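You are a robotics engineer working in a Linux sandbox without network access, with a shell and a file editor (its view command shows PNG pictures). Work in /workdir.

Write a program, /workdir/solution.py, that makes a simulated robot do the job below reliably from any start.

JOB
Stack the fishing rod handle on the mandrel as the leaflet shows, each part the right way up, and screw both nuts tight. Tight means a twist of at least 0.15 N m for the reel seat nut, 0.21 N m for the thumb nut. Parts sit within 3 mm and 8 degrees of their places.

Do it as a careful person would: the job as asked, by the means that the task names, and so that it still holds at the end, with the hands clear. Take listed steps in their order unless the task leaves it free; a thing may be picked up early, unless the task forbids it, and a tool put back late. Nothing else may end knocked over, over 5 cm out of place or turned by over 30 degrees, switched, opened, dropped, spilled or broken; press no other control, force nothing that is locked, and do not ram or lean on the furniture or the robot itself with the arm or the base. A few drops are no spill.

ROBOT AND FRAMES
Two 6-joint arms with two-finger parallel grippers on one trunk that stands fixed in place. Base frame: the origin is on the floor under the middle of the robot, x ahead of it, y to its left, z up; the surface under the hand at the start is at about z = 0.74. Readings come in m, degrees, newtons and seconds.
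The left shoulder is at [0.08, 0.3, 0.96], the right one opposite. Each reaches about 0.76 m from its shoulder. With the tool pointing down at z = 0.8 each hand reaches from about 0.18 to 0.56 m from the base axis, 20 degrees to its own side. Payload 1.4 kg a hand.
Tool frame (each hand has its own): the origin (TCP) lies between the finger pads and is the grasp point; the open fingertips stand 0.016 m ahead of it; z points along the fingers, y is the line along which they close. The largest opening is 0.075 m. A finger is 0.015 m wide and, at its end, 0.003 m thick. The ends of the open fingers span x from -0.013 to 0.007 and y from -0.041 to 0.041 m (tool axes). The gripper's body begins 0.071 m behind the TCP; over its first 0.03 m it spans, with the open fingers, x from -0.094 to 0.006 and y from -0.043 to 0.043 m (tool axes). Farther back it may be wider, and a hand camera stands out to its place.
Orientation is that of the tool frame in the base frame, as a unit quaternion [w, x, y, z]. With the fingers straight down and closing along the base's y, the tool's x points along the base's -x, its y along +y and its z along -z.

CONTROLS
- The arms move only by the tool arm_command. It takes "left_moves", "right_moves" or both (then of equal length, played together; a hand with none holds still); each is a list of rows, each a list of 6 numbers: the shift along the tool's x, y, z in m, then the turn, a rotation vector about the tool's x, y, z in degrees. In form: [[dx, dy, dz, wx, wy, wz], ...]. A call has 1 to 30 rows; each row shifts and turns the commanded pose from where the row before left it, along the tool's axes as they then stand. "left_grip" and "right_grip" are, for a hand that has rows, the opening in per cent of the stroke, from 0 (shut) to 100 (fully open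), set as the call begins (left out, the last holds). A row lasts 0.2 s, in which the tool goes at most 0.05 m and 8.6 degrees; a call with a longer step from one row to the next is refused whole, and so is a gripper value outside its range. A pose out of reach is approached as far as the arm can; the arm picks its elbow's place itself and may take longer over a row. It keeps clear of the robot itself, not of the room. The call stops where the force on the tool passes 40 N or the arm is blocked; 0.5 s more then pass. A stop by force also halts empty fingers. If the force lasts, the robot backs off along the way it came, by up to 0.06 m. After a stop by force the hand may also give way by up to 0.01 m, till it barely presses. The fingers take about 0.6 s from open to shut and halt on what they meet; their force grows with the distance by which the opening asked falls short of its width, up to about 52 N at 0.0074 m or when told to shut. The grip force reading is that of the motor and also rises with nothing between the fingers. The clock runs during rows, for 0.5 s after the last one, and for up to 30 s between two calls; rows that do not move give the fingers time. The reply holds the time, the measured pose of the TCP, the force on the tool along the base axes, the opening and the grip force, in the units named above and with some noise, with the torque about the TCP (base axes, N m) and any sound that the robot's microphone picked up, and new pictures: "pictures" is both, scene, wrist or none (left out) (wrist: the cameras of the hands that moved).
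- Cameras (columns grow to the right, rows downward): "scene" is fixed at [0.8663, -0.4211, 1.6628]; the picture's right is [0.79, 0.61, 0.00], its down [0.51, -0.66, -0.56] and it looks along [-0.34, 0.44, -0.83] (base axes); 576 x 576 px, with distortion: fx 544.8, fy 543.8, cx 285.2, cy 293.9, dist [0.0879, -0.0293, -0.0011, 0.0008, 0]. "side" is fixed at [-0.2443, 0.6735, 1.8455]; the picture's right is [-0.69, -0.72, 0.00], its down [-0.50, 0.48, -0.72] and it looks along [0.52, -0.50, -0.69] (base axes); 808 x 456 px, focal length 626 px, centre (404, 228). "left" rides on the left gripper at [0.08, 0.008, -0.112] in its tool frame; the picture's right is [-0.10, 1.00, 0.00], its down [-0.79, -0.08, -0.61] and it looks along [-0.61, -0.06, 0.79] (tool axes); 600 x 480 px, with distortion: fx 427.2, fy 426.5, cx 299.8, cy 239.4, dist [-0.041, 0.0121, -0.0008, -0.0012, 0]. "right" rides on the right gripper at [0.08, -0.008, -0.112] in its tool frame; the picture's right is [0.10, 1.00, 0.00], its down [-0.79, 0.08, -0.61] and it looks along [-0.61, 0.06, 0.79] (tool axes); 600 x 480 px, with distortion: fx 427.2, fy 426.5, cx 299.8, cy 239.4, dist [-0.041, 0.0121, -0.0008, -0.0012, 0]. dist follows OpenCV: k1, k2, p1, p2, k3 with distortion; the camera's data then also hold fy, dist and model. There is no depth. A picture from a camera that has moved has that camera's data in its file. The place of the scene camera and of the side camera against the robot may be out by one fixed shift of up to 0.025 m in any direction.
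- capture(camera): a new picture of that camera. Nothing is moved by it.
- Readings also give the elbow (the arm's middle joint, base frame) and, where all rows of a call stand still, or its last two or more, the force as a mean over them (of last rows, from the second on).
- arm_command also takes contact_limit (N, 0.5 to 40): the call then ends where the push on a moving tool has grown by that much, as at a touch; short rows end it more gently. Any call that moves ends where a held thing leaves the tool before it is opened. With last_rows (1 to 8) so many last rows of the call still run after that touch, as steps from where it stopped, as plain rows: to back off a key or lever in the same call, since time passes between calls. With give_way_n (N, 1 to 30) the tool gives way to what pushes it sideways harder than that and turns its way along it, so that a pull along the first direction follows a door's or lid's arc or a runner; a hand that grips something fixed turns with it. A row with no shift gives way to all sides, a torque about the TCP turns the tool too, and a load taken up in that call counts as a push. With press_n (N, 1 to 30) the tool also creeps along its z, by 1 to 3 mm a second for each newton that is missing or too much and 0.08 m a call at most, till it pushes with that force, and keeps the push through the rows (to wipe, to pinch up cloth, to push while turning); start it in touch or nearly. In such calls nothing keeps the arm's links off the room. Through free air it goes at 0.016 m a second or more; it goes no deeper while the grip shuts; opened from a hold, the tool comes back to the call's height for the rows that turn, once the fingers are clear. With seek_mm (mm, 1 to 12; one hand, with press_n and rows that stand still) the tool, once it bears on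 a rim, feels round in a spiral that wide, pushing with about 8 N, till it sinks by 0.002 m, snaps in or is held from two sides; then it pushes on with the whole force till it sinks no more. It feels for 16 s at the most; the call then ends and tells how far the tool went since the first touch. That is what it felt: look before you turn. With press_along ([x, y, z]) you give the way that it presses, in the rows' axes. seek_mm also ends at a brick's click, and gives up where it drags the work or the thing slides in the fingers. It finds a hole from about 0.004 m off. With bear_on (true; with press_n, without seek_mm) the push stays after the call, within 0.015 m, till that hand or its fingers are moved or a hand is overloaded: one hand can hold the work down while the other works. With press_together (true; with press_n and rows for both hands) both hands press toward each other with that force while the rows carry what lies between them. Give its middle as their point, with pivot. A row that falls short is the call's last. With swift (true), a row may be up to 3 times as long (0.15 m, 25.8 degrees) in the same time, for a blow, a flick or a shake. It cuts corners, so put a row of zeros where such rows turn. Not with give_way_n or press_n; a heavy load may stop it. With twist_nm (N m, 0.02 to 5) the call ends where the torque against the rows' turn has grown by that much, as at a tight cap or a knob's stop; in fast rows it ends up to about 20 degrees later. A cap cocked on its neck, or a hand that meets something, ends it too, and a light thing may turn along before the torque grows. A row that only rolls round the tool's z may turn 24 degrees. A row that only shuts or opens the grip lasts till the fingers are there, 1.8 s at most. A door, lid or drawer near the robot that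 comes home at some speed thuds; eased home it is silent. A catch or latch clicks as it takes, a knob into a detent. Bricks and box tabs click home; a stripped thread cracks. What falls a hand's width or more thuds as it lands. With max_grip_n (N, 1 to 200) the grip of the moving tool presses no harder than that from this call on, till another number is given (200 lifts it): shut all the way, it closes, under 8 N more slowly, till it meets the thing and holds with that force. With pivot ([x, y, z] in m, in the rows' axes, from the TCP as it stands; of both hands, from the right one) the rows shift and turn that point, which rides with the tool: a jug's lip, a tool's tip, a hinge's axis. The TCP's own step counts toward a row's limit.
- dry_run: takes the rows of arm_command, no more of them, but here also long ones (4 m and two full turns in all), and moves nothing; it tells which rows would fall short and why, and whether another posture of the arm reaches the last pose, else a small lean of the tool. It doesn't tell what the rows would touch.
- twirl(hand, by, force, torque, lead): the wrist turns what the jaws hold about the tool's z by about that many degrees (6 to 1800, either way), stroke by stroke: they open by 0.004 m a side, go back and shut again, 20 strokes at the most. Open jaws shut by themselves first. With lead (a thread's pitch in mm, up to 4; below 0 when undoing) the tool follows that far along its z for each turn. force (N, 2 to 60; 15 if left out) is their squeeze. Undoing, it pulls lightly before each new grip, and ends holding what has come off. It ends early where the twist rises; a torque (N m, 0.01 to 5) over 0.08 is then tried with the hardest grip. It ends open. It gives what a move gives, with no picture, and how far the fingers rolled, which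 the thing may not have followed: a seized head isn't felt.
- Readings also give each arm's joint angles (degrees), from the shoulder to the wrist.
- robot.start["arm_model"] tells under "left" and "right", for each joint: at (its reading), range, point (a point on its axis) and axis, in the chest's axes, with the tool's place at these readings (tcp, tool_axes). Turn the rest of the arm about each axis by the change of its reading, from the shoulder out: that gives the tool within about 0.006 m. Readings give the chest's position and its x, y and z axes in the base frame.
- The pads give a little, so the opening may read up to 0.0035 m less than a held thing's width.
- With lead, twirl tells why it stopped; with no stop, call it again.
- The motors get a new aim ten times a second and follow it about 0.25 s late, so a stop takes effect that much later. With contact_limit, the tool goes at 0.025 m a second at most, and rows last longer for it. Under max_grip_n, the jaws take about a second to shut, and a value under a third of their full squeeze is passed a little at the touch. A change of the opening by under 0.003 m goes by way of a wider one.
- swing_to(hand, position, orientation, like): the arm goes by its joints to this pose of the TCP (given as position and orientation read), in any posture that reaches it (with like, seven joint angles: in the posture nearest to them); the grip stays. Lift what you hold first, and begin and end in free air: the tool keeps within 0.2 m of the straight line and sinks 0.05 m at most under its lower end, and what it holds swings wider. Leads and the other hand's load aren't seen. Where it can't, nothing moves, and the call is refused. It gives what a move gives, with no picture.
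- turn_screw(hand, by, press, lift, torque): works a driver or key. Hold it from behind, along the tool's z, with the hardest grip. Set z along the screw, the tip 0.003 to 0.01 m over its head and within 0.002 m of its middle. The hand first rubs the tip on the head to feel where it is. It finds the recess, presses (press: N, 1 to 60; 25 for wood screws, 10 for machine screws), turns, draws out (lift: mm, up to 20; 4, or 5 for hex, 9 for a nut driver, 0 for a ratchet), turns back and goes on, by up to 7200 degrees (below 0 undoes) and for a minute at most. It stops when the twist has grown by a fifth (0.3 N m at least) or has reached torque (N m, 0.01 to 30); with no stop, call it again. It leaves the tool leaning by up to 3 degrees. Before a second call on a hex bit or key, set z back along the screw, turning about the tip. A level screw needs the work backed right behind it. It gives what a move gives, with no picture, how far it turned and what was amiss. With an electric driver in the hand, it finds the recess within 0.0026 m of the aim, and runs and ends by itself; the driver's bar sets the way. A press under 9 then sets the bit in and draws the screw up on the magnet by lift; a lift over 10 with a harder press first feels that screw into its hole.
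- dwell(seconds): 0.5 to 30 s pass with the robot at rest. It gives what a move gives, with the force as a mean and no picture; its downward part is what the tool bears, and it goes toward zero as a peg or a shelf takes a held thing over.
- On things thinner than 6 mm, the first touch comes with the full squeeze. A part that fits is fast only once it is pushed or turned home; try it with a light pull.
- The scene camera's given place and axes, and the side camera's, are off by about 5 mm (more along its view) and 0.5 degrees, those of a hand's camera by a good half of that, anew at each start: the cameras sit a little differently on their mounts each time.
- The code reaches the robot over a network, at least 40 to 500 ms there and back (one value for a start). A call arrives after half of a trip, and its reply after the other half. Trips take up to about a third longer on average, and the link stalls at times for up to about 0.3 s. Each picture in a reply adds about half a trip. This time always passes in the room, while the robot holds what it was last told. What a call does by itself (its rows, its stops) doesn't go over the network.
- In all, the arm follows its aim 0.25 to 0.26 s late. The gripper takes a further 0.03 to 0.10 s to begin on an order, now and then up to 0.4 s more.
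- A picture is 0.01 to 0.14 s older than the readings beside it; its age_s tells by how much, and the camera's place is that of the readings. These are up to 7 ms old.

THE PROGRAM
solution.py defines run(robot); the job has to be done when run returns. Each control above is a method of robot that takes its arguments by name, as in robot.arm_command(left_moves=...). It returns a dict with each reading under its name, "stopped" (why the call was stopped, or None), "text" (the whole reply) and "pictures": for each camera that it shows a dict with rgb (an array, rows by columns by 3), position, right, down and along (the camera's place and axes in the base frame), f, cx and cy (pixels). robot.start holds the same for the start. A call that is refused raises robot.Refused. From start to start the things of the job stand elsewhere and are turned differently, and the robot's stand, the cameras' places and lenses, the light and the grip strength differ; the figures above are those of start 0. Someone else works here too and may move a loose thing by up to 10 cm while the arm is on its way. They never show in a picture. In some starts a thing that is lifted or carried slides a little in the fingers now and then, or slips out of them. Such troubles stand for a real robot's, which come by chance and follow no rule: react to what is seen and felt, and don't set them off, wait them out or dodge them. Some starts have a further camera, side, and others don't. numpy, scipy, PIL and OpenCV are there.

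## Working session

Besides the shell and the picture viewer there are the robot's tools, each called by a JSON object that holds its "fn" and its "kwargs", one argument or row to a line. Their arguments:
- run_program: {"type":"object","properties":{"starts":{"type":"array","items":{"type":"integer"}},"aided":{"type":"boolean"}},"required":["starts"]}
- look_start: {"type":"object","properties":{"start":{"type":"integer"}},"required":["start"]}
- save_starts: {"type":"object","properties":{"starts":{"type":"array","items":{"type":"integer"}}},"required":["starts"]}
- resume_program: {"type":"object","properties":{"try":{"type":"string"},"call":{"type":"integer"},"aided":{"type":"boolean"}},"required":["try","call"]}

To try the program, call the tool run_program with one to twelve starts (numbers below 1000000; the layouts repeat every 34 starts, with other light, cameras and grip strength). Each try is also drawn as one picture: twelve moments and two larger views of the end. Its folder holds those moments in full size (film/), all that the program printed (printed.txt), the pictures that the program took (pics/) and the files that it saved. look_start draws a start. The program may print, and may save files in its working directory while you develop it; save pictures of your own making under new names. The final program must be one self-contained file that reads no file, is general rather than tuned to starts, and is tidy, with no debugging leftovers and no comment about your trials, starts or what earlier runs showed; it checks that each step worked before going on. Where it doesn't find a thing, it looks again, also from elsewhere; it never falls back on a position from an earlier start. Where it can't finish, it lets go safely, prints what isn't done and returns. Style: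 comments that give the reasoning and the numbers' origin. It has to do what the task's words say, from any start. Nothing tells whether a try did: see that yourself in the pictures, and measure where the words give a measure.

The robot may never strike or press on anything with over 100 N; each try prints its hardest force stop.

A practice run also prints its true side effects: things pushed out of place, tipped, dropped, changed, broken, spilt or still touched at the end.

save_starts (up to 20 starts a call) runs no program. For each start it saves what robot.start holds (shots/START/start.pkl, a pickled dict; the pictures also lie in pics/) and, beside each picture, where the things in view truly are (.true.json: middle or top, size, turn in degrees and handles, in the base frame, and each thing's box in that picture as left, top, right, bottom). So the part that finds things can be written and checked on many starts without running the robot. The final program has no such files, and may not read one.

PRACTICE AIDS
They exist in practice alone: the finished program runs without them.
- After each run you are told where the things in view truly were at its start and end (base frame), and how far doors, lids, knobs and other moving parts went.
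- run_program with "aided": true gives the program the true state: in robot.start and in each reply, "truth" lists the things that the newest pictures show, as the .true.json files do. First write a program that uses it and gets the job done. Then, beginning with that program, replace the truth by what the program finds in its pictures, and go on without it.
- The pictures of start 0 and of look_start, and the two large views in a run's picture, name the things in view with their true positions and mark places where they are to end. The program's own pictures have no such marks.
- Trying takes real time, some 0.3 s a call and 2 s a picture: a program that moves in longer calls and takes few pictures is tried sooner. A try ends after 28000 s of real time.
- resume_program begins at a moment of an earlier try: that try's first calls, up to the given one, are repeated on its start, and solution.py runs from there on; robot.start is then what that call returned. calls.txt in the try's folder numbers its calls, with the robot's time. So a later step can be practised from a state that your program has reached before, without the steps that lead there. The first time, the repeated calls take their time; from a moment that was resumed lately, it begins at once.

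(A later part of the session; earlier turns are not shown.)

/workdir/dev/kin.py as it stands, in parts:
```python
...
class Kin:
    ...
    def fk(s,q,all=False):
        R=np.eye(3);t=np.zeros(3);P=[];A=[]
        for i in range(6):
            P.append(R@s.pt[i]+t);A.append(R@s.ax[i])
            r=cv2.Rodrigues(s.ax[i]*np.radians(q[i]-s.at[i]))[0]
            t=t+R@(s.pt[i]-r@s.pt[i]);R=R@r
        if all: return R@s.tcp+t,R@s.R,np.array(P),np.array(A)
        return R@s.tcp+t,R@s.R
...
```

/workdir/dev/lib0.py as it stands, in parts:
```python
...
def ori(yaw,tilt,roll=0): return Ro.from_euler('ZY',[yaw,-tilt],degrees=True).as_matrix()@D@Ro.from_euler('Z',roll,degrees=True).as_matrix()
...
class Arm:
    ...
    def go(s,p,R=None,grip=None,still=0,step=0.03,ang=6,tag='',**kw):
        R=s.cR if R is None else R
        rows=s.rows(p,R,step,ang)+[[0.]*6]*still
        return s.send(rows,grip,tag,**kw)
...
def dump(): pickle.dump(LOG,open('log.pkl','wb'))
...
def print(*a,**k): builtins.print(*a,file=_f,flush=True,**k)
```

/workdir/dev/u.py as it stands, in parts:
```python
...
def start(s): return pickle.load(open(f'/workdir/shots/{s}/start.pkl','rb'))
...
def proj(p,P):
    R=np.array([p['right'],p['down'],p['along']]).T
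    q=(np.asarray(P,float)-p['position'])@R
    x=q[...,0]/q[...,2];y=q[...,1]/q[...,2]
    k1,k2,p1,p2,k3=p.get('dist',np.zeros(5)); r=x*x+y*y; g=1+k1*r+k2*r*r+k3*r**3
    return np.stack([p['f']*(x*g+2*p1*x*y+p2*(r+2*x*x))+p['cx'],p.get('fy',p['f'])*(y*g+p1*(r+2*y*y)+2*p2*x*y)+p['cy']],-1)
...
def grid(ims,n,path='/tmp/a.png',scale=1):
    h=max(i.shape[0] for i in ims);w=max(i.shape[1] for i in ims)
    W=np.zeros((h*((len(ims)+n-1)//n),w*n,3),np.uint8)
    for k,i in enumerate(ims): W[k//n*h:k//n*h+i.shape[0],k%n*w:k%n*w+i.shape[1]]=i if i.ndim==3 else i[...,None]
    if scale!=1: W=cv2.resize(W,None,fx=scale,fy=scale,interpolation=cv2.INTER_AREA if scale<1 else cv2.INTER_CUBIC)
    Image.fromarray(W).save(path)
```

View /tmp/a.png

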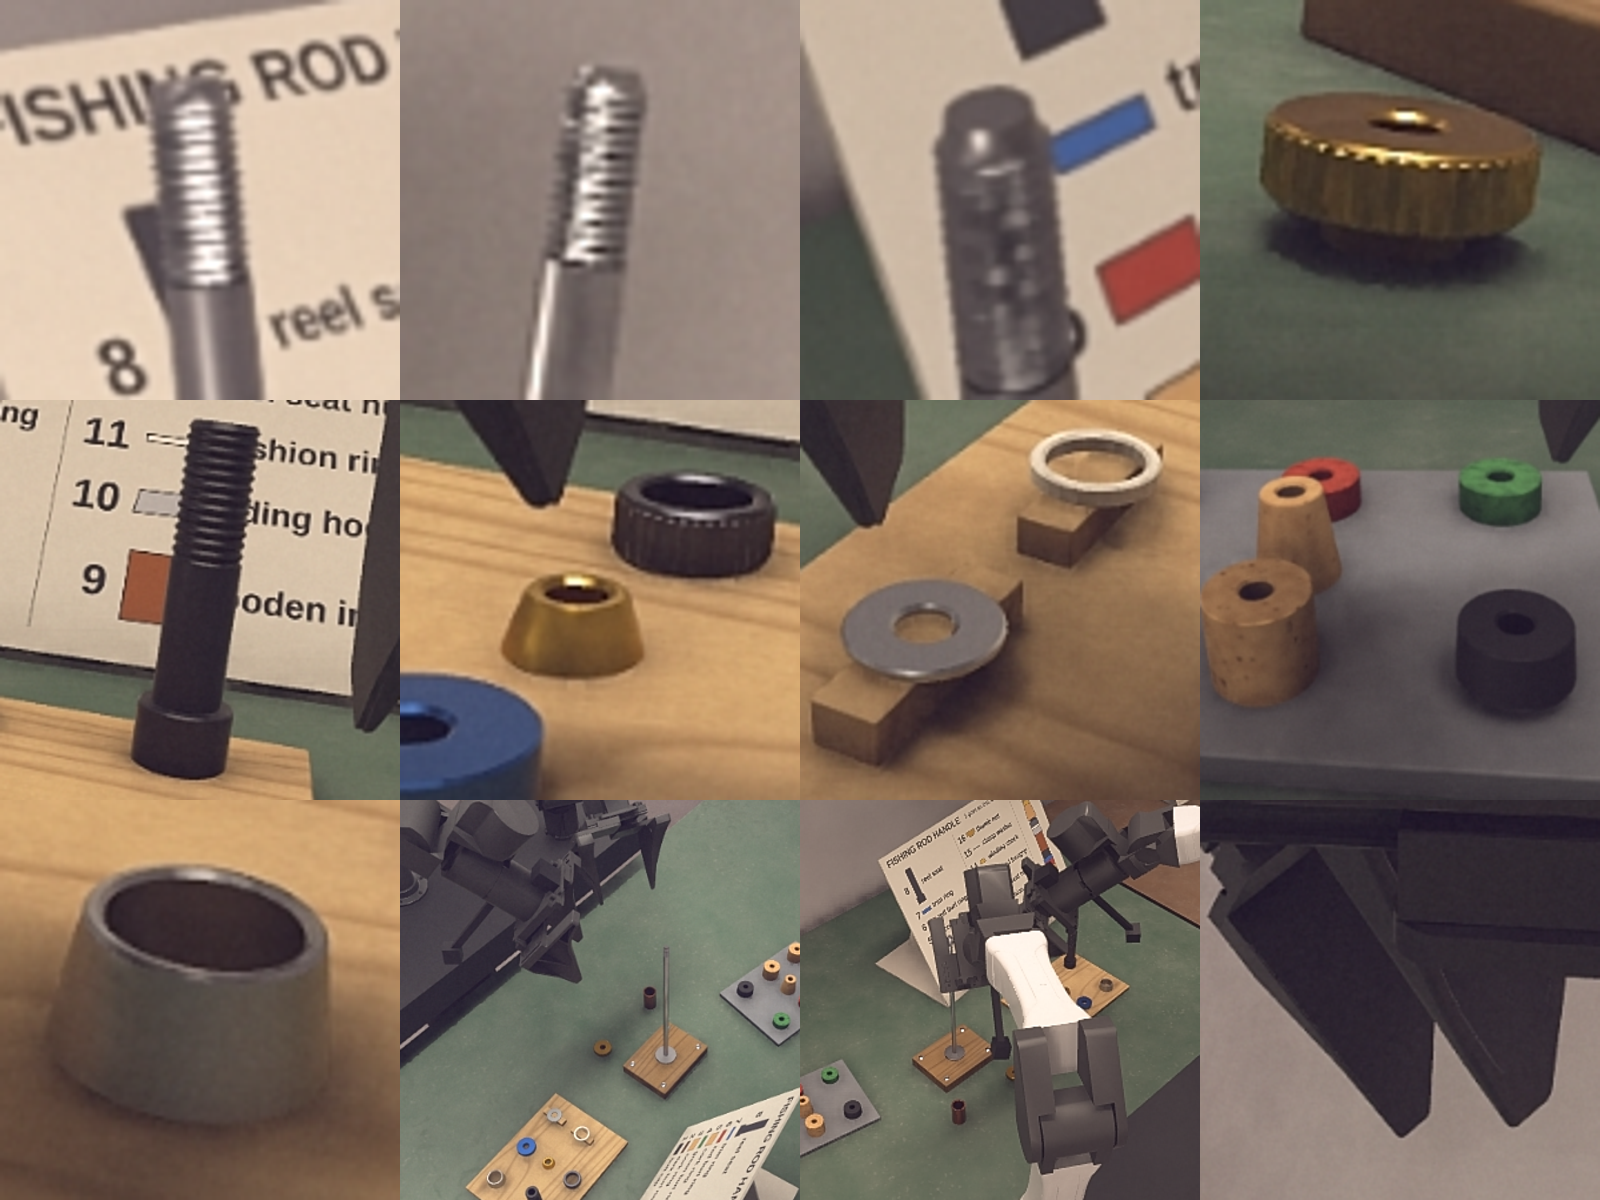

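```bash
cd /workdir; cat > dev/e2.py <<'E'
import time
def run(robot):
    L=Arm(robot,'left');R=Arm(robot,'right')
    pickle.dump(robot.start,open('start.pkl','wb'))
    M=np.array([0.5,0.052,0]); t0=time.time()
    def at(y,d,z): return M-d*np.array([np.cos(np.radians(y)),np.sin(np.radians(y)),0])+[0,0,z]
    try:
        for A,s in((L,1),(R,-1)):
            zz=0.83 if s>0 else 0.875
            P=[([0.45,0.3*s,0.93],0,0),([0.42,0.2*s,0.95],-40*s,0),([0.36,0.3*s,zz],0,30),([0.5,0.36*s,zz],-30*s,40),([0.5,0.24*s,zz],20*s,35),([0.55,0.3*s,zz],-60*s,35),([0.40,0.2*s,zz],-30*s,35),([0.36,0.1*s,0.81],-15*s,40),
               (at(-35*s,0.1,0.87),-35*s,30),(at(-35*s,0.08,0.96),-35*s,45),(at(-35*s,0.05,1.03),-35*s,45),(at(-35*s,0.07,1.0),-35*s,30),(at(-10*s,0.08,1.02),-10*s,45),(at(-70*s,0.08,1.02),-70*s,50),(at(-70*s,0.08,0.9),-70*s,60),(at(-35*s,0.06,0.9),-35*s,65),(at(0,0.08,0.9),0,60),(at(-35*s,0.12,0.95),-35*s,20),([0.36,0.3*s,0.93],-10*s,10)]
            for p,y,t in P: A.go(p,ori(y,t),step=0.045,ang=8,pictures='wrist',tag='%.0f'%(time.time()-t0))
    finally: dump()
E
cat dev/lib0.py dev/e2.py > solution.py
```

```text
(no output)
```

{"fn": "run_program", "kwargs": {
  "starts": [0,3,4,8],
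  "aided": true
}}

```text
start 0: the program ran to its end; ended at 61 s after 38 calls; force stops 0; side effects: none; picture: runs/006_start0/film.png
truly, at the start (base frame, m): butt cap middle [0.524, 0.262, 0.758], turned -102.0 degrees; dark burl ring middle [0.639, 0.371, 0.755], turned -102.0 degrees; cork ring middle [0.538, 0.326, 0.762], turned -102.0 degrees; green burl ring middle [0.612, 0.244, 0.755], turned -102.0 degrees; cork ring middle [0.551, 0.39, 0.762], turned -102.0 degrees; red burl ring middle [0.626, 0.308, 0.755], turned -102.0 degrees; trim ring middle [0.432, -0.202, 0.753], turned -88.0 degrees; reel seat middle [0.524, -0.264, 0.793], turned -88.0 degrees; wooden insert middle [0.401, 0.141, 0.759], turned -98.0 degrees; sliding hood middle [0.434, -0.267, 0.755], turned -88.0 degrees; cushion ring middle [0.487, -0.135, 0.759], turned -88.0 degrees; tapered foregrip middle [0.582, 0.317, 0.764], turned -102.0 degrees; winding check middle [0.477, -0.2, 0.753], turned -88.0 degrees; clamp washer middle [0.43, -0.137, 0.758], turned -88.0 degrees; reel seat nut middle [0.525, -0.199, 0.754], turned -88.0 degrees; thumb nut middle [0.402, 0.01, 0.747], turned -125.0 degrees
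truly, at the end (base frame, m): butt cap middle [0.524, 0.262, 0.758], turned -102.0 degrees; dark burl ring middle [0.639, 0.371, 0.755], turned -102.0 degrees; cork ring middle [0.538, 0.326, 0.762], turned -102.0 degrees; green burl ring middle [0.612, 0.244, 0.755], turned -102.0 degrees; cork ring middle [0.551, 0.39, 0.762], turned -102.0 degrees; red burl ring middle [0.626, 0.308, 0.755], turned -102.0 degrees; trim ring middle [0.432, -0.202, 0.753], turned -88.0 degrees; reel seat middle [0.524, -0.264, 0.793], turned -88.0 degrees; wooden insert middle [0.401, 0.141, 0.759], turned -98.0 degrees; sliding hood middle [0.434, -0.267, 0.755], turned -88.0 degrees; cushion ring middle [0.487, -0.135, 0.759], turned -88.0 degrees; tapered foregrip middle [0.582, 0.317, 0.764], turned -102.0 degrees; winding check middle [0.477, -0.2, 0.753], turned -88.0 degrees; clamp washer middle [0.43, -0.137, 0.758], turned -88.0 degrees; reel seat nut middle [0.525, -0.199, 0.754], turned -88.0 degrees; thumb nut middle [0.402, 0.01, 0.747], turned -125.0 degrees

start 3: the program ran to its end; ended at 68 s after 38 calls; force stops 0; side effects: none; picture: runs/006_start3/film.png
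truly, at the start (base frame, m): butt cap middle [0.401, 0.268, 0.758], turned -100.0 degrees; dark burl ring middle [0.512, 0.381, 0.755], turned -100.0 degrees; cork ring middle [0.412, 0.332, 0.762], turned -100.0 degrees; green burl ring middle [0.49, 0.253, 0.755], turned -100.0 degrees; cork ring middle [0.423, 0.396, 0.762], turned -100.0 degrees; red burl ring middle [0.501, 0.317, 0.755], turned -100.0 degrees; trim ring middle [0.464, -0.18, 0.753], turned -89.0 degrees; reel seat middle [0.556, -0.242, 0.793], turned -89.0 degrees; wooden insert middle [0.399, 0.123, 0.759], turned -61.0 degrees; sliding hood middle [0.466, -0.245, 0.755], turned -89.0 degrees; cushion ring middle [0.519, -0.113, 0.759], turned -89.0 degrees; tapered foregrip middle [0.457, 0.324, 0.764], turned -100.0 degrees; winding check middle [0.509, -0.179, 0.753], turned -89.0 degrees; clamp washer middle [0.462, -0.115, 0.758], turned -89.0 degrees; reel seat nut middle [0.557, -0.177, 0.754], turned -89.0 degrees; thumb nut middle [0.366, 0.047, 0.747], turned -112.0 degrees
truly, at the end (base frame, m): butt cap middle [0.401, 0.268, 0.758], turned -100.0 degrees; dark burl ring middle [0.512, 0.381, 0.755], turned -100.0 degrees; cork ring middle [0.412, 0.332, 0.762], turned -100.0 degrees; green burl ring middle [0.49, 0.253, 0.755], turned -100.0 degrees; cork ring middle [0.423, 0.396, 0.762], turned -100.0 degrees; red burl ring middle [0.501, 0.317, 0.755], turned -100.0 degrees; trim ring middle [0.464, -0.18, 0.753], turned -89.0 degrees; reel seat middle [0.556, -0.242, 0.793], turned -89.0 degrees; wooden insert middle [0.399, 0.123, 0.759], turned -61.0 degrees; sliding hood middle [0.466, -0.245, 0.755], turned -89.0 degrees; cushion ring middle [0.519, -0.113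, 0.759], turned -89.0 degrees; tapered foregrip middle [0.457, 0.324, 0.764], turned -100.0 degrees; winding check middle [0.509, -0.179, 0.753], turned -89.0 degrees; clamp washer middle [0.462, -0.115, 0.758], turned -89.0 degrees; reel seat nut middle [0.557, -0.177, 0.754], turned -89.0 degrees; thumb nut middle [0.366, 0.047, 0.747], turned -112.0 degrees

start 4: the program ran to its end; ended at 60 s after 38 calls; force stops 0; side effects: none; picture: runs/006_start4/film.png
truly, at the start (base frame, m): butt cap middle [0.371, 0.242, 0.758], turned -66.0 degrees; dark burl ring middle [0.4, 0.397, 0.755], turned -66.0 degrees; cork ring middle [0.345, 0.301, 0.762], turned -66.0 degrees; green burl ring middle [0.453, 0.278, 0.755], turned -66.0 degrees; cork ring middle [0.318, 0.36, 0.762], turned -66.0 degrees; red burl ring middle [0.427, 0.337, 0.755], turned -66.0 degrees; trim ring middle [0.425, -0.203, 0.753], turned -94.0 degrees; reel seat middle [0.51, -0.274, 0.793], turned -94.0 degrees; wooden insert middle [0.39, 0.042, 0.759], turned -81.0 degrees; sliding hood middle [0.42, -0.268, 0.755], turned -94.0 degrees; cushion ring middle [0.486, -0.142, 0.759], turned -94.0 degrees; tapered foregrip middle [0.386, 0.319, 0.764], turned -66.0 degrees; winding check middle [0.47, -0.206, 0.753], turned -94.0 degrees; clamp washer middle [0.429, -0.138, 0.758], turned -94.0 degrees; reel seat nut middle [0.518, -0.209, 0.754], turned -94.0 degrees; thumb nut middle [0.403, -0.003, 0.747], turned -91.0 degrees
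truly, at the end (base frame, m): butt cap middle [0.371, 0.242, 0.758], turned -66.0 degrees; dark burl ring middle [0.4, 0.397, 0.755], turned -66.0 degrees; cork ring middle [0.345, 0.301, 0.762], turned -66.0 degrees; green burl ring middle [0.453, 0.278, 0.755], turned -66.0 degrees; cork ring middle [0.318, 0.36, 0.762], turned -66.0 degrees; red burl ring middle [0.427, 0.337, 0.755], turned -66.0 degrees; trim ring middle [0.425, -0.203, 0.753], turned -94.0 degrees; reel seat middle [0.51, -0.274, 0.793], turned -94.0 degrees; wooden insert middle [0.39, 0.042, 0.759], turned -81.0 degrees; sliding hood middle [0.42, -0.268, 0.755], turned -94.0 degrees; cushion ring middle [0.486, -0.142, 0.759], turned -94.0 degrees; tapered foregrip middle [0.386, 0.319, 0.764], turned -66.0 degrees; winding check middle [0.47, -0.206, 0.753], turned -94.0 degrees; clamp washer middle [0.429, -0.138, 0.758], turned -94.0 degrees; reel seat nut middle [0.518, -0.209, 0.754], turned -94.0 degrees; thumb nut middle [0.403, -0.003, 0.747], turned -91.0 degrees

start 8: the program ran to its end; ended at 74 s after 38 calls; force stops 0; side effects: none; picture: runs/006_start8/film.png
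truly, at the start (base frame, m): butt cap middle [0.474, 0.261, 0.758], turned -108.0 degrees; dark burl ring middle [0.6, 0.356, 0.755], turned -108.0 degrees; cork ring middle [0.494, 0.322, 0.762], turned -108.0 degrees; green burl ring middle [0.559, 0.233, 0.755], turned -108.0 degrees; cork ring middle [0.514, 0.384, 0.762], turned -108.0 degrees; red burl ring middle [0.58, 0.294, 0.755], turned -108.0 degrees; trim ring middle [0.475, -0.191, 0.753], turned -121.0 degrees; reel seat middle [0.518, -0.294, 0.793], turned -121.0 degrees; wooden insert middle [0.405, 0.189, 0.759], turned -72.0 degrees; sliding hood middle [0.441, -0.247, 0.755], turned -121.0 degrees; cushion ring middle [0.557, -0.165, 0.759], turned -121.0 degrees; tapered foregrip middle [0.537, 0.308, 0.764], turned -108.0 degrees; winding check middle [0.513, -0.215, 0.753], turned -121.0 degrees; clamp washer middle [0.509, -0.136, 0.758], turned -121.0 degrees; reel seat nut middle [0.555, -0.239, 0.754], turned -121.0 degrees; thumb nut middle [0.343, 0.064, 0.747], turned -76.0 degrees
truly, at the end (base frame, m): butt cap middle [0.474, 0.261, 0.758], turned -108.0 degrees; dark burl ring middle [0.6, 0.356, 0.755], turned -108.0 degrees; cork ring middle [0.494, 0.322, 0.762], turned -108.0 degrees; green burl ring middle [0.559, 0.233, 0.755], turned -108.0 degrees; cork ring middle [0.514, 0.384, 0.762], turned -108.0 degrees; red burl ring middle [0.58, 0.294, 0.755], turned -108.0 degrees; trim ring middle [0.475, -0.191, 0.753], turned -121.0 degrees; reel seat middle [0.518, -0.294, 0.793], turned -121.0 degrees; wooden insert middle [0.405, 0.189, 0.759], turned -72.0 degrees; sliding hood middle [0.441, -0.247, 0.755], turned -121.0 degrees; cushion ring middle [0.557,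 -0.165, 0.759], turned -121.0 degrees; tapered foregrip middle [0.537, 0.308, 0.764], turned -108.0 degrees; winding check middle [0.513, -0.215, 0.753], turned -121.0 degrees; clamp washer middle [0.509, -0.136, 0.758], turned -121.0 degrees; reel seat nut middle [0.555, -0.239, 0.754], turned -121.0 degrees; thumb nut middle [0.343, 0.064, 0.747], turned -76.0 degrees
```

```bash
cd /workdir; d=$(ls -d runs/* | tail -1); ls runs; cut -c1-100 $d/out.txt | awk 'NR%3==0'; df -h . | tail -1; du -sh runs
```

```text
003_start5
004_start0
005_start0
006_start0
006_start3
006_start4
006_start8
5 l t5.7 p [0.3598 0.3009 0.8298] e [-0.2  0.9 -0.2] [ 0.3  0.3 -0.1] F [ 0.1 -0.7  0.3] [-0.02 -0.0
15 l t12.9 p [0.5491 0.2999 0.8299] e [-0.9 -0.1 -0.1] [ 0.2 -0.   0.2] F [-1.6  0.   0.1] [ 0.   -0
23 l t18.1 p [0.4165 0.1105 0.8686] e [-1.6  1.1 -1.4] [-0.1  0.   0.4] F [-0.1 -0.1 -1.1] [0.04 0.0
31 l t22.3 p [0.4424 0.0921 1.    ] e [-0.3 -0.1  0. ] [-0.1 -0.1  0.3] F [-1.3  1.2 -1.2] [ 0.   -0
41 l t28.4 p [0.4738 0.1274 0.8997] e [ 1.2  0.2 -0.3] [ 0.3 -0.2  0.1] F [ 0.7 -0.4  2.1] [0.05 0.0
50 l t34.6 p [0.4018 0.121  0.9491] e [ 0.1  0.2 -0.9] [-0.1 -0.1  0.3] F [-2.6  1.  -0.7] [0.03 0.0
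59 r t40.2 p [ 0.419  -0.1992  0.9486] e [-1.   0.8 -1.4] [ 0.2  0.2 -0. ] F [ 0.1  0.1 -0.9] [-0.01
70 r t46.9 p [ 0.5005 -0.2394  0.876 ] e [0.5 0.6 1. ] [ 0.  -0.2  0.2] F [-0.4  0.5  1. ] [-0.03  0
80 r t53.6 p [ 0.3582 -0.0997  0.8106] e [-1.8  0.3  0.6] [0.1 0.1 0.1] F [-0.2 -1.   1.2] [-0.05  0
86 r t58.2 p [0.459 0.023 1.03 ] e [-0.  -0.3  0. ] [ 0.1  0.  -0. ] F [-2.3 -1.6 -1.6] [ 0.03 -0.02
92 r t63.9 p [ 0.4731 -0.0229  1.0207] e [0.5 0.3 0.7] [ 0.1 -0.  -0.2] F [-2.2 -1.  -0.8] [ 0.01 -0
101 r t69.4 p [0.4205 0.0527 0.9001] e [0.5 0.7 0.1] [-0.1  0.1  0.1] F [-0.7 -1.3  0.4] [0.03 0.   
/dev/vda        252G  1.8G   80G   3% /
244M	runs
```

```bash
cd /workdir; cat > dev/ba.py <<'E'
import sys; sys.path.insert(0,'/workdir/dev')
from kin import *
import scipy.sparse as sp, scipy.sparse.linalg as spl
s=int(sys.argv[1]); d=f'/workdir/runs/006_start{s}'
LOG=pickle.load(open(d+'/log.pkl','rb')); st=pickle.load(open(d+'/start.pkl','rb'))
V=[(side,r,r['pictures'][side]) for _,side,_,_,r in LOG]
sift=cv2.SIFT_create(1500,contrastThreshold=0.02,enable_precise_upscale=True)
F=[]
med={k:np.std([p['rgb'].mean(2) for a,r,p in V if a==k],0) for k in('left','right')}
mx={k:np.percentile([p['rgb'].mean(2) for a,r,p in V if a==k],85,axis=0) for k in('left','right')}
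for side,r,p in V:
    m=(mx[side]>0.55*np.median(mx[side][:150])).astype(np.uint8); m[380:]=0; m=cv2.erode(m,np.ones((15,15)))
    k,de=sift.detectAndCompute(cv2.cvtColor(p['rgb'],cv2.COLOR_RGB2GRAY),m)
    K=np.array([[p['f'],0,p['cx']],[0,p['fy'],p['cy']],[0,0,1]])
    ok=np.array([a.size<12 for a in k])
    F.append((cv2.undistortPoints(np.array([a.pt for a in k])[ok,None],K,p['dist'])[:,0],de[ok]))
bf=cv2.BFMatcher(); par={}
def fd(a):
    while par.setdefault(a,a)!=a: a=par[a]
    return a
C=[np.array(p['position']) for _,_,p in V]; R=[Ro.from_matrix(np.array([p['right'],p['down'],p['along']]).T).as_matrix() for _,_,p in V]
for i in range(len(V)):
    for j in range(i):
        m=[(a.queryIdx,a.trainIdx) for a,b in bf.knnMatch(F[i][1],F[j][1],k=2) if a.distance<0.7*b.distance]
        if len(m)<15: continue
        m=np.array(m); E,ok=cv2.findEssentialMat(F[i][0][m[:,0]],F[j][0][m[:,1]],np.eye(3),cv2.RANSAC,0.999,1/427)
        if ok is None or ok.sum()<12: continue
        for a,b in m[ok.ravel()>0]: par[fd((i,a))]=fd((j,b))
T={}
for a in list(par): T.setdefault(fd(a),[]).append(a)
obs=[];X=[]
for t in T.values():
    if len(t)<3 or len({a for a,b in t})<len(t): continue
    A=np.zeros((3,3));b=np.zeros(3)
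    for i,k in t:
        v=R[i]@np.r_[F[i][0][k],1]; v/=np.linalg.norm(v); P=np.eye(3)-np.outer(v,v);A+=P;b+=P@C[i]
    x=np.linalg.solve(A+1e-9*np.eye(3),b)
    q=np.array([(x-C[i])@R[i] for i,k in t])
    if q[:,2].min()<0.05 or abs(q[:,:2]/q[:,2:]-[F[i][0][k] for i,k in t]).max()>0.12: continue
    obs+=[(i,len(X),*F[i][0][k]) for i,k in t];X.append(x)
print(len(X),len(obs),np.bincount([o[0] for o in obs]))
pickle.dump((np.array(obs),np.array(X),np.array(C),np.array(R),[(a,{k:v for k,v in r.items() if k!='pictures'}) for a,r,p in V]),open(f'/tmp/ba{s}.pkl','wb'))
E
for s in 0 3 4 8; do python3 dev/ba.py $s; done
cat > dev/ba2.py <<'E'
import sys; sys.path.insert(0,'/workdir/dev')
from kin import *
np.set_printoptions(precision=2)
s=int(sys.argv[1]); obs,X0,C,R,V=pickle.load(open(f'/tmp/ba{s}.pkl','rb')); st=start(s)
K={k:Kin(st,k) for k in('left','right')}
I=obs[:,0].astype(int);J=obs[:,1].astype(int);U=obs[:,2:]
G=[]
for side,r in V:
    q=np.array(r[side+'_joint angles'])[K[side].idx]; a,B,P,A=K[side].fk(q,True)
    p=np.array(r[side+'_position']);Rt=Ro.from_quat(r[side+'_orientation'],scalar_first=True).as_matrix()
    Jq=np.r_[np.cross(A,p-P).T,A.T]
    ms=[(1,1.47,(P[1]+P[2])/2),(2,.98,(P[2]+P[3])/2),(3,.47,(P[3]+P[4])/2),(4,.4,P[5]),(5,.5,P[5]+0.06*Rt[:,2])]
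    tau=np.array([sum(m*np.cross(c-P[j],[0,0,-9.8])@A[j] for l,m,c in ms if l>=j) for j in range(6)])
    G.append((side=='right',p,Rt,Jq,tau,np.radians(q-K[side].at)))
def poses(x):
    Cs=[];Rs=[]
    for i,(k,p,Rt,Jq,tau,dq) in enumerate(G):
        y=x[k*24:k*24+24]
        tw=Jq@(y[6:12]+y[12:18]*tau+y[18:24]*dq)+x[48+6*i:54+6*i]
        r1=cv2.Rodrigues(tw[3:])[0]; r=r1@cv2.Rodrigues(Rt@y[3:6])[0]
        Cs.append(p+tw[:3]+r@(C[i]-p+Rt@y[:3]));Rs.append(r@R[i])
    return np.array(Cs),np.array(Rs)
def res(x,X):
    c,r=poses(x); q=np.einsum('ni,nij->nj',X[J]-c[I],r[I]); return (q[:,:2]/q[:,2:]-U)*427/0.4
def solve(sig,free=0,x=None,X=None,its=14):
    S=np.r_[sig,sig,np.tile([1,1,1,3,3,3],len(G))*free]; act=np.nonzero(S)[0]
    cold=x is None
    x=np.zeros(len(S)) if cold else x*(S>0);X=X0.copy() if cold else X.copy()
    for it in range(its):
        r=res(x,X); sc=max(2,40*0.6**it) if cold else max(2,10*0.5**it); w=1/np.sqrt(1+(r**2).sum(1)/sc**2)
        A=np.stack([(res(x+1e-6*np.eye(len(x))[a],X)-r)/1e-6 for a in act],-1)*w[:,None,None]
        B=np.stack([(res(x,X+1e-6*np.eye(3)[a])-r)/1e-6 for a in range(3)],-1)*w[:,None,None]; rw=r*w[:,None]
        n=len(X);Hp=np.zeros((n,3,3));np.add.at(Hp,J,np.einsum('nki,nkj->nij',B,B));Hp+=np.eye(3)*10
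        W=np.zeros((n,len(act),3));np.add.at(W,J,np.einsum('nki,nkj->nij',A,B));gp=np.zeros((n,3));np.add.at(gp,J,np.einsum('nki,nk->ni',B,rw))
        Hi=np.linalg.inv(Hp);WH=W@Hi;A2=A.reshape(-1,len(act))
        H=A2.T@A2+np.diag(1/S[act]**2)-WH.transpose(1,0,2).reshape(len(act),-1)@W.transpose(1,0,2).reshape(len(act),-1).T
        g=A2.T@rw.ravel()+x[act]/S[act]**2-np.einsum('nij,nj->i',WH,gp)
        dx=-np.linalg.solve(H,g);x[act]+=dx;X-=np.einsum('nij,nj->ni',Hi,gp+np.einsum('nij,i->nj',W,dx))
    e=np.linalg.norm(res(x,X),axis=1)*.4
    sd=np.zeros(len(x));sd[act]=np.sqrt(np.diag(np.linalg.inv(H)))
    return x,X,np.percentile(e,[50,80]),sd
he=[.005]*3+[.05]*3;jo=[.02]*6;co=[0,.005,.005,.01,.01,.01];z=[0]*6
x0,X1,e,sd=solve(he+jo+co+z)
for name,sig,free in[('he',he+z+z+z,0),('jo',[.003]*3+[.005]*3+[.05]*6+z+z,0),('he+jo',he+jo+z+z,0),('he+jo+co',he+jo+co+z,0),('+gain',he+jo+co+[.01]*6,0),('free',he+jo+co+z,0.0007)]:
    x,X,e,sd=solve(sig,free,x0,X1,6); print(name,e)
    if name in('he+jo+co','+gain'):
        for k in(0,24): print('   ',x[k:k+3]*1e3,np.degrees(x[k+3:k+6]),np.degrees(x[k+6:k+12]),np.degrees(x[k+12:k+18]),x[k+18:k+24]*100 if name=='+gain' else '')
    if free: f=x[48:].reshape(-1,6); print(f[:,:3].std(0)*1e3,np.degrees(f[:,3:].std(0)))
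E
for s in 0 3 4 8; do python3 dev/ba2.py $s; done
```

```text
432 1821 [  5  10   1   1   0   1  12  39  83 164 158 158 108  64  38 110  68 100   5  32  25  26  39  39  37  70  25  27  59  37  53  54   9   6  35  46  49  28]
628 2772 [  3  11   1  10   0  17  37  57 109 269 278 243 172 180 152 260 149 102   0   6  12  22   3  15   2  44  32  32 113  87  88  63  18  11  72  66  22  14]
678 3003 [  0   8   4   6   0   6  35  40 104 246 258 229 150 144 112 201 153 126   3  33  35  46  59  35  30  75  58  51 130  92 135  86  10   9  83 115  54  42]
454 2050 [  2   3   6  10   0  12  36  34  91 153 174 164 112 140 107 124  94 116   0  14  11  21  30  42  15  34  19  29  78  57  88  72  14   4  32  59  37  16]
he [1.95 5.32]
jo [0.77 1.7 ]
he+jo [0.76 1.7 ]
he+jo+co [0.73 1.57]
    [ 1.3   8.82 -2.02] [ 0.56 -0.13  0.13] [ 2.61  2.63  0.08 -4.5   1.18  0.49] [ 0.   -0.11 -0.01  0.19  0.24  0.17] 
    [-0.4  -3.15  2.47] [ 0.13 -0.36 -3.52] [-2.2   2.12 -0.76  1.46  0.21 -0.49] [ 0.   -0.06  0.07  0.49  1.85  0.07] 
+gain [0.62 1.4 ]
    [ 1.35  7.89 -2.19] [0.5  0.33 0.21] [ 3.44  4.47 -0.98 -4.78  1.18  0.57] [ 0.   -0.26  0.08 -0.02  0.53  0.13] [-1.07  0.28 -1.04 -0.67  0.7  -0.98]
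    [-0.85 -3.83  4.83] [ 0.18 -0.52 -5.24] [-2.43  4.06 -0.74  1.09  0.22  1.2 ] [ 0.   -0.41  0.38 -0.3  -0.96  0.04] [-0.13  3.59 -1.85 -2.23 -2.87  0.35]
free [0.19 0.42]
[0.37 0.56 0.31] [0.05 0.05 0.11]
he [2.46 6.4 ]
jo [0.86 2.54]
he+jo [0.82 2.47]
he+jo+co [0.7  2.32]
    [ 2.03 -2.64 -2.25] [-0.51  0.27 -7.63] [-2.55  1.51  0.59  1.23 -0.77 -7.16] [ 0.   -0.1   0.18  0.11 -0.04 -0.11] 
    [-3.22  7.85 -0.16] [-0.03 -0.22  4.41] [ 2.79  0.5   0.06 -3.87 -0.23 -0.22] [ 0.   -0.01  0.21  0.36  1.4  -0.04] 
+gain [0.6  2.11]
    [-2.43 -6.47 -5.16] [ -0.23   0.34 -13.35] [ -2.04   7.22  -2.2    0.93  -1.   -12.93] [ 0.   -0.65  0.72 -0.32  2.13 -0.14] [-1.48  5.79 -1.37 -0.99  1.3   0.02]
    [-4.88  8.6   1.85] [ 0.13 -0.72  1.85] [ 3.23  3.78 -1.1  -3.96 -0.37  2.47] [ 0.   -0.35  0.49 -0.64  4.16 -0.05] [-1.68  1.15 -2.62 -2.36  0.81  0.22]
free [0.18 0.35]
[0.38 0.55 0.35] [0.1  0.08 0.15]
he [1.6  3.51]
jo [0.71 1.98]
he+jo [0.71 1.98]
he+jo+co [0.69 1.92]
    [-2.82  2.93  4.08] [ 0.06 -0.05 -4.39] [-0.36  1.73  0.61 -1.77 -1.58 -1.98] [ 0.   -0.03  0.02  0.33  1.06 -0.  ] 
    [-3.22 -0.54  1.07] [-0.04  0.33  1.45] [-0.41  2.1  -0.72 -0.55  0.18 -0.13] [ 0.   -0.03  0.13  0.39  0.84  0.  ] 
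+gain [0.61 1.63]
    [-5.55  9.44  5.89] [-0.11  0.15  4.07] [ 1.48  6.25 -1.87 -2.27 -1.59  6.56] [ 0.   -0.46  0.4  -0.86  1.17 -0.05] [-1.86  1.33 -3.07 -2.93  0.02 -0.46]
    [-4.88 -0.19  3.92] [ 0.06 -0.08  1.83] [-0.86  6.02 -0.72 -1.55  0.16 -0.3 ] [ 0.   -0.67  0.65 -0.14  0.3  -0.02] [-0.88  6.35 -2.7  -2.13 -1.56 -0.03]
free [0.18 0.39]
[0.32 0.64 0.37] [0.06 0.06 0.12]
he [1.72 4.23]
jo [0.62 1.53]
he+jo [0.61 1.54]
he+jo+co [0.54 1.42]
    [-1.85  2.89  1.39] [ 0.5   0.09 -2.66] [ 2.75  2.49 -0.45 -4.07 -0.05  0.  ] [ 0.   -0.08 -0.01  0.43  0.64  0.05] 
    [-1.42  0.67 -4.11] [ 0.36 -0.39 -0.54] [-2.96  1.39 -0.02  1.79  0.24  3.34] [ 0.   -0.01  0.    0.22  1.77  0.05] 
+gain [0.53 1.37]
    [-3.29  3.57  1.79] [ 0.47  0.36 -1.2 ] [ 3.38  3.17 -0.5  -4.38 -0.06  1.45] [ 0.   -0.15  0.03  0.13 -0.02  0.05] [-0.8  -0.39 -1.21 -0.94 -0.48 -0.48]
    [-1.61  2.99 -0.24] [ 0.47 -0.51  1.65] [-2.94  3.35 -0.24  1.11  0.18  1.21] [ 0.   -0.39  0.38  0.01  2.98  0.04] [-0.27  4.12 -1.32 -1.25  0.32  0.11]
free [0.19 0.37]
[0.38 0.53 0.29] [0.05 0.05 0.11]
```

```bash
cd /workdir; python3 - <<'E'
s=open('dev/ba2.py').read()
s=s.replace("G=[]\n","G=[];last={k:K[k].at for k in K}\n").replace("np.radians(q-K[side].at)))","np.clip((q-last[side])/1.0,-1,1))); last[side]=q")
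s=s.replace("x[k*24:k*24+24]","x[k*30:k*30+30]").replace("x[48+6*i:54+6*i]","x[60+6*i:66+6*i]").replace("x[48:]","x[60:]")
s=s.replace("tw=Jq@(y[6:12]+y[12:18]*tau+y[18:24]*dq)+","kk=K['right' if k else 'left'];q=Q[i];a1,B1=kk.fk(q+np.degrees(y[6:12]+y[12:18]*tau+y[18:24]*dq));tw=np.r_[a1-FK[i][0]+y[24:27]+np.cross(y[27:30],a1-kk.pt[0]),cv2.Rodrigues(B1@FK[i][1].T)[0].ravel()+y[27:30]]+")
s=s.replace("def poses","Q=[np.array(r[a+'_joint angles'])[K[a].idx] for a,r in V];FK=[K[a].fk(q) for (a,r),q in zip(V,Q)]\nprint('fk-read',np.std([f[0]-g[1] for f,g in zip(FK,G)],0)*1e3)\ndef poses")
s=s[:s.index("he=[.005]")]+'''
he=[.003]*3+[.005]*3;jo=[.05]*6;co=[0,.005,.005,.01,.01,.01];z=[0]*6;bl=[.005]*6;ba=[.02]*3+[0]*3
x0,X1,e,sd=solve(he+jo+z+z+ba,its=10)
for name,sig,free in[('base',he+jo+z+z+ba,0),('bl',he+jo+z+bl+z,0),('base+bl',he+jo+z+bl+ba,0),('all',he+jo+co+bl+ba,0),('free',he+jo+co+bl+ba,0.0003)]:
    if free and s!=0: continue
    x,X,e,sd=solve(sig,free,x0,X1,4); print(name,e)
    if name in('all',):
        for k in(0,30): print('   ',x[k:k+3]*1e3,np.degrees(x[k+3:k+6]),np.degrees(x[k+6:k+12]),'co',np.degrees(x[k+13:k+18]),'bl',np.degrees(x[k+18:k+24]),x[k+24:k+27]*1e3)
    if free: f=x[60:].reshape(-1,6); print(f[:,:3].std(0)*1e3,np.degrees(f[:,3:].std(0)))
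'''
open('dev/ba3.py','w').write(s)
E
export OMP_NUM_THREADS=1; (for s in 0 3; do python3 dev/ba3.py $s; done >/tmp/o1 &  for s in 4 8; do python3 dev/ba3.py $s; done > /tmp/o2; wait); cat /tmp/o1 /tmp/o2
```

```text
fk-read [0.23 0.25 0.3 ]
base [0.81 1.71]
bl [0.57 1.27]
base+bl [0.59 1.22]
all [0.51 1.16]
    [2.5  4.28 0.67] [ 0.05  0.07 -0.06] [ 0.53  1.49  0.57 -4.43  1.24  0.55] co [-0.   -0.03  0.36  0.86  0.11] bl [-0.01 -0.01  0.01 -0.03  0.06 -0.28] [-9.56  2.83  6.06]
    [-1.47 -0.76  3.47] [ 0.13 -0.29  0.01] [ 0.11  0.31  0.36  1.37  0.25 -4.08] co [ 0.01 -0.02  0.63  1.9  -0.01] bl [ 0.   -0.02  0.02 -0.02 -0.05 -0.24] [ 9.82  2.95 -5.87]
free [0.2  0.45]
[0.27 0.43 0.15] [0.04 0.03 0.06]
fk-read [0.21 0.28 0.27]
base [1.07 2.54]
bl [0.64 1.6 ]
base+bl [0.62 1.53]
all [0.62 1.49]
    [ 2.54  3.15 -3.57] [-0.83  0.32 -0.51] [ 5.56  1.3   0.12  1.87 -0.77  0.15] co [ 0.02  0.06  0.01 -0.52 -0.12] bl [-0.16 -0.04 -0.18 -0.32 -0.16 -0.32] [38.9  -7.95 -0.18]
    [0.42 5.29 2.39] [ 0.38 -0.3   0.06] [-4.76  0.52  0.31 -4.06 -0.4   4.39] co [ 0.02  0.07  0.35  1.13 -0.  ] bl [ 0.02 -0.05  0.05 -0.01  0.06 -0.44] [-43.04 -11.05   1.61]
fk-read [0.19 0.26 0.26]
base [0.78 1.9 ]
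bl [0.61 1.34]
base+bl [0.58 1.29]
all [0.53 1.21]
    [-0.26  4.52  6.81] [-0.59  0.1  -0.02] [-0.35  2.48 -0.39 -1.94 -1.7   2.9 ] co [-0.02  0.01  0.52  1.   -0.06] bl [-0.16 -0.02  0.   -0.03 -0.08 -0.27] [-4.37 16.99  6.71]
    [-4.93 -1.36  0.78] [0.01 0.45 0.02] [ 0.57 -0.11  1.05 -0.6   0.23  1.33] co [ 0.06 -0.07  0.68  1.25  0.02] bl [ 0.03 -0.05 -0.04 -0.07  0.01 -0.44] [ 5.68  5.54 -5.12]
fk-read [0.23 0.22 0.25]
base [0.66 1.6 ]
bl [0.53 1.27]
base+bl [0.54 1.25]
all [0.5  1.17]
    [-1.34  2.46  1.05] [0.15 0.26 0.15] [-3.26  1.85 -0.54 -3.53 -0.1   3.01] co [-0.   -0.05  0.36  0.74  0.07] bl [-0.05  0.01 -0.02 -0.09  0.   -0.19] [-30.98  11.87   1.01]
    [1.21 0.42 0.17] [ 0.41 -0.3   0.04] [3.89 0.71 0.41 1.4  0.37 2.84] co [ 0.01 -0.1   0.64  2.13 -0.  ] bl [-0.03 -0.03  0.07  0.06  0.06 -0.29] [31.03  5.44 -0.92]
```

```bash
cd /workdir; cat > /tmp/s.py <<'E'
import sys; sys.path.insert(0,'/workdir/dev')
from u import *
LOG=pickle.load(open('runs/006_start8/log.pkl','rb'))
ims=[]
for side in('left','right'):
    P=[r for _,a,_,_,r in LOG if a==side]
    im=np.mean([r['pictures'][side]['rgb'] for r in P],0); im=np.clip((im-20)*2.5,0,255).astype(np.uint8)
    r=P[0];p=dict(r['pictures'][side]);R=Ro.from_quat(r[side+'_orientation'],scalar_first=True).as_matrix()
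    p['position']=(p['position']-r[side+'_position'])@R
    for k in('right','down','along'):p[k]=p[k]@R
    print(p['position']*1000,p['right'],p['down'],p['along'])
    if side=='left':
        ims.append(cv2.resize(im[180:280,130:230],None,fx=4,fy=4,interpolation=cv2.INTER_CUBIC));ims.append(cv2.resize(im[160:260,380:480],None,fx=4,fy=4,interpolation=cv2.INTER_CUBIC))
    for y in(-1,1):
        Z,X=np.meshgrid(0.025-np.arange(400)*0.00025,-0.06+np.arange(400)*.00025,indexing='ij')
        u=proj(p,np.stack([X,0*X+y*0.0375,Z],-1)).astype(np.float32)
        o=cv2.remap(im,u[...,0],u[...,1],cv2.INTER_CUBIC); o[20::40,::4]=255;o[::4,::40]=255;o[100,:]=(255,0,0);o[:,240]=(255,0,0)
        ims.append(o)
grid(ims,3)
E
python3 /tmp/s.py
```

```text
[  79.494    8.118 -111.376] [-0.097  0.995  0.   ] [-0.788 -0.077 -0.611] [-0.609 -0.059  0.791]
[  80.385   -7.784 -111.585] [ 0.098  0.995 -0.001] [-0.787  0.077 -0.612] [-0.609  0.061  0.79 ]
```

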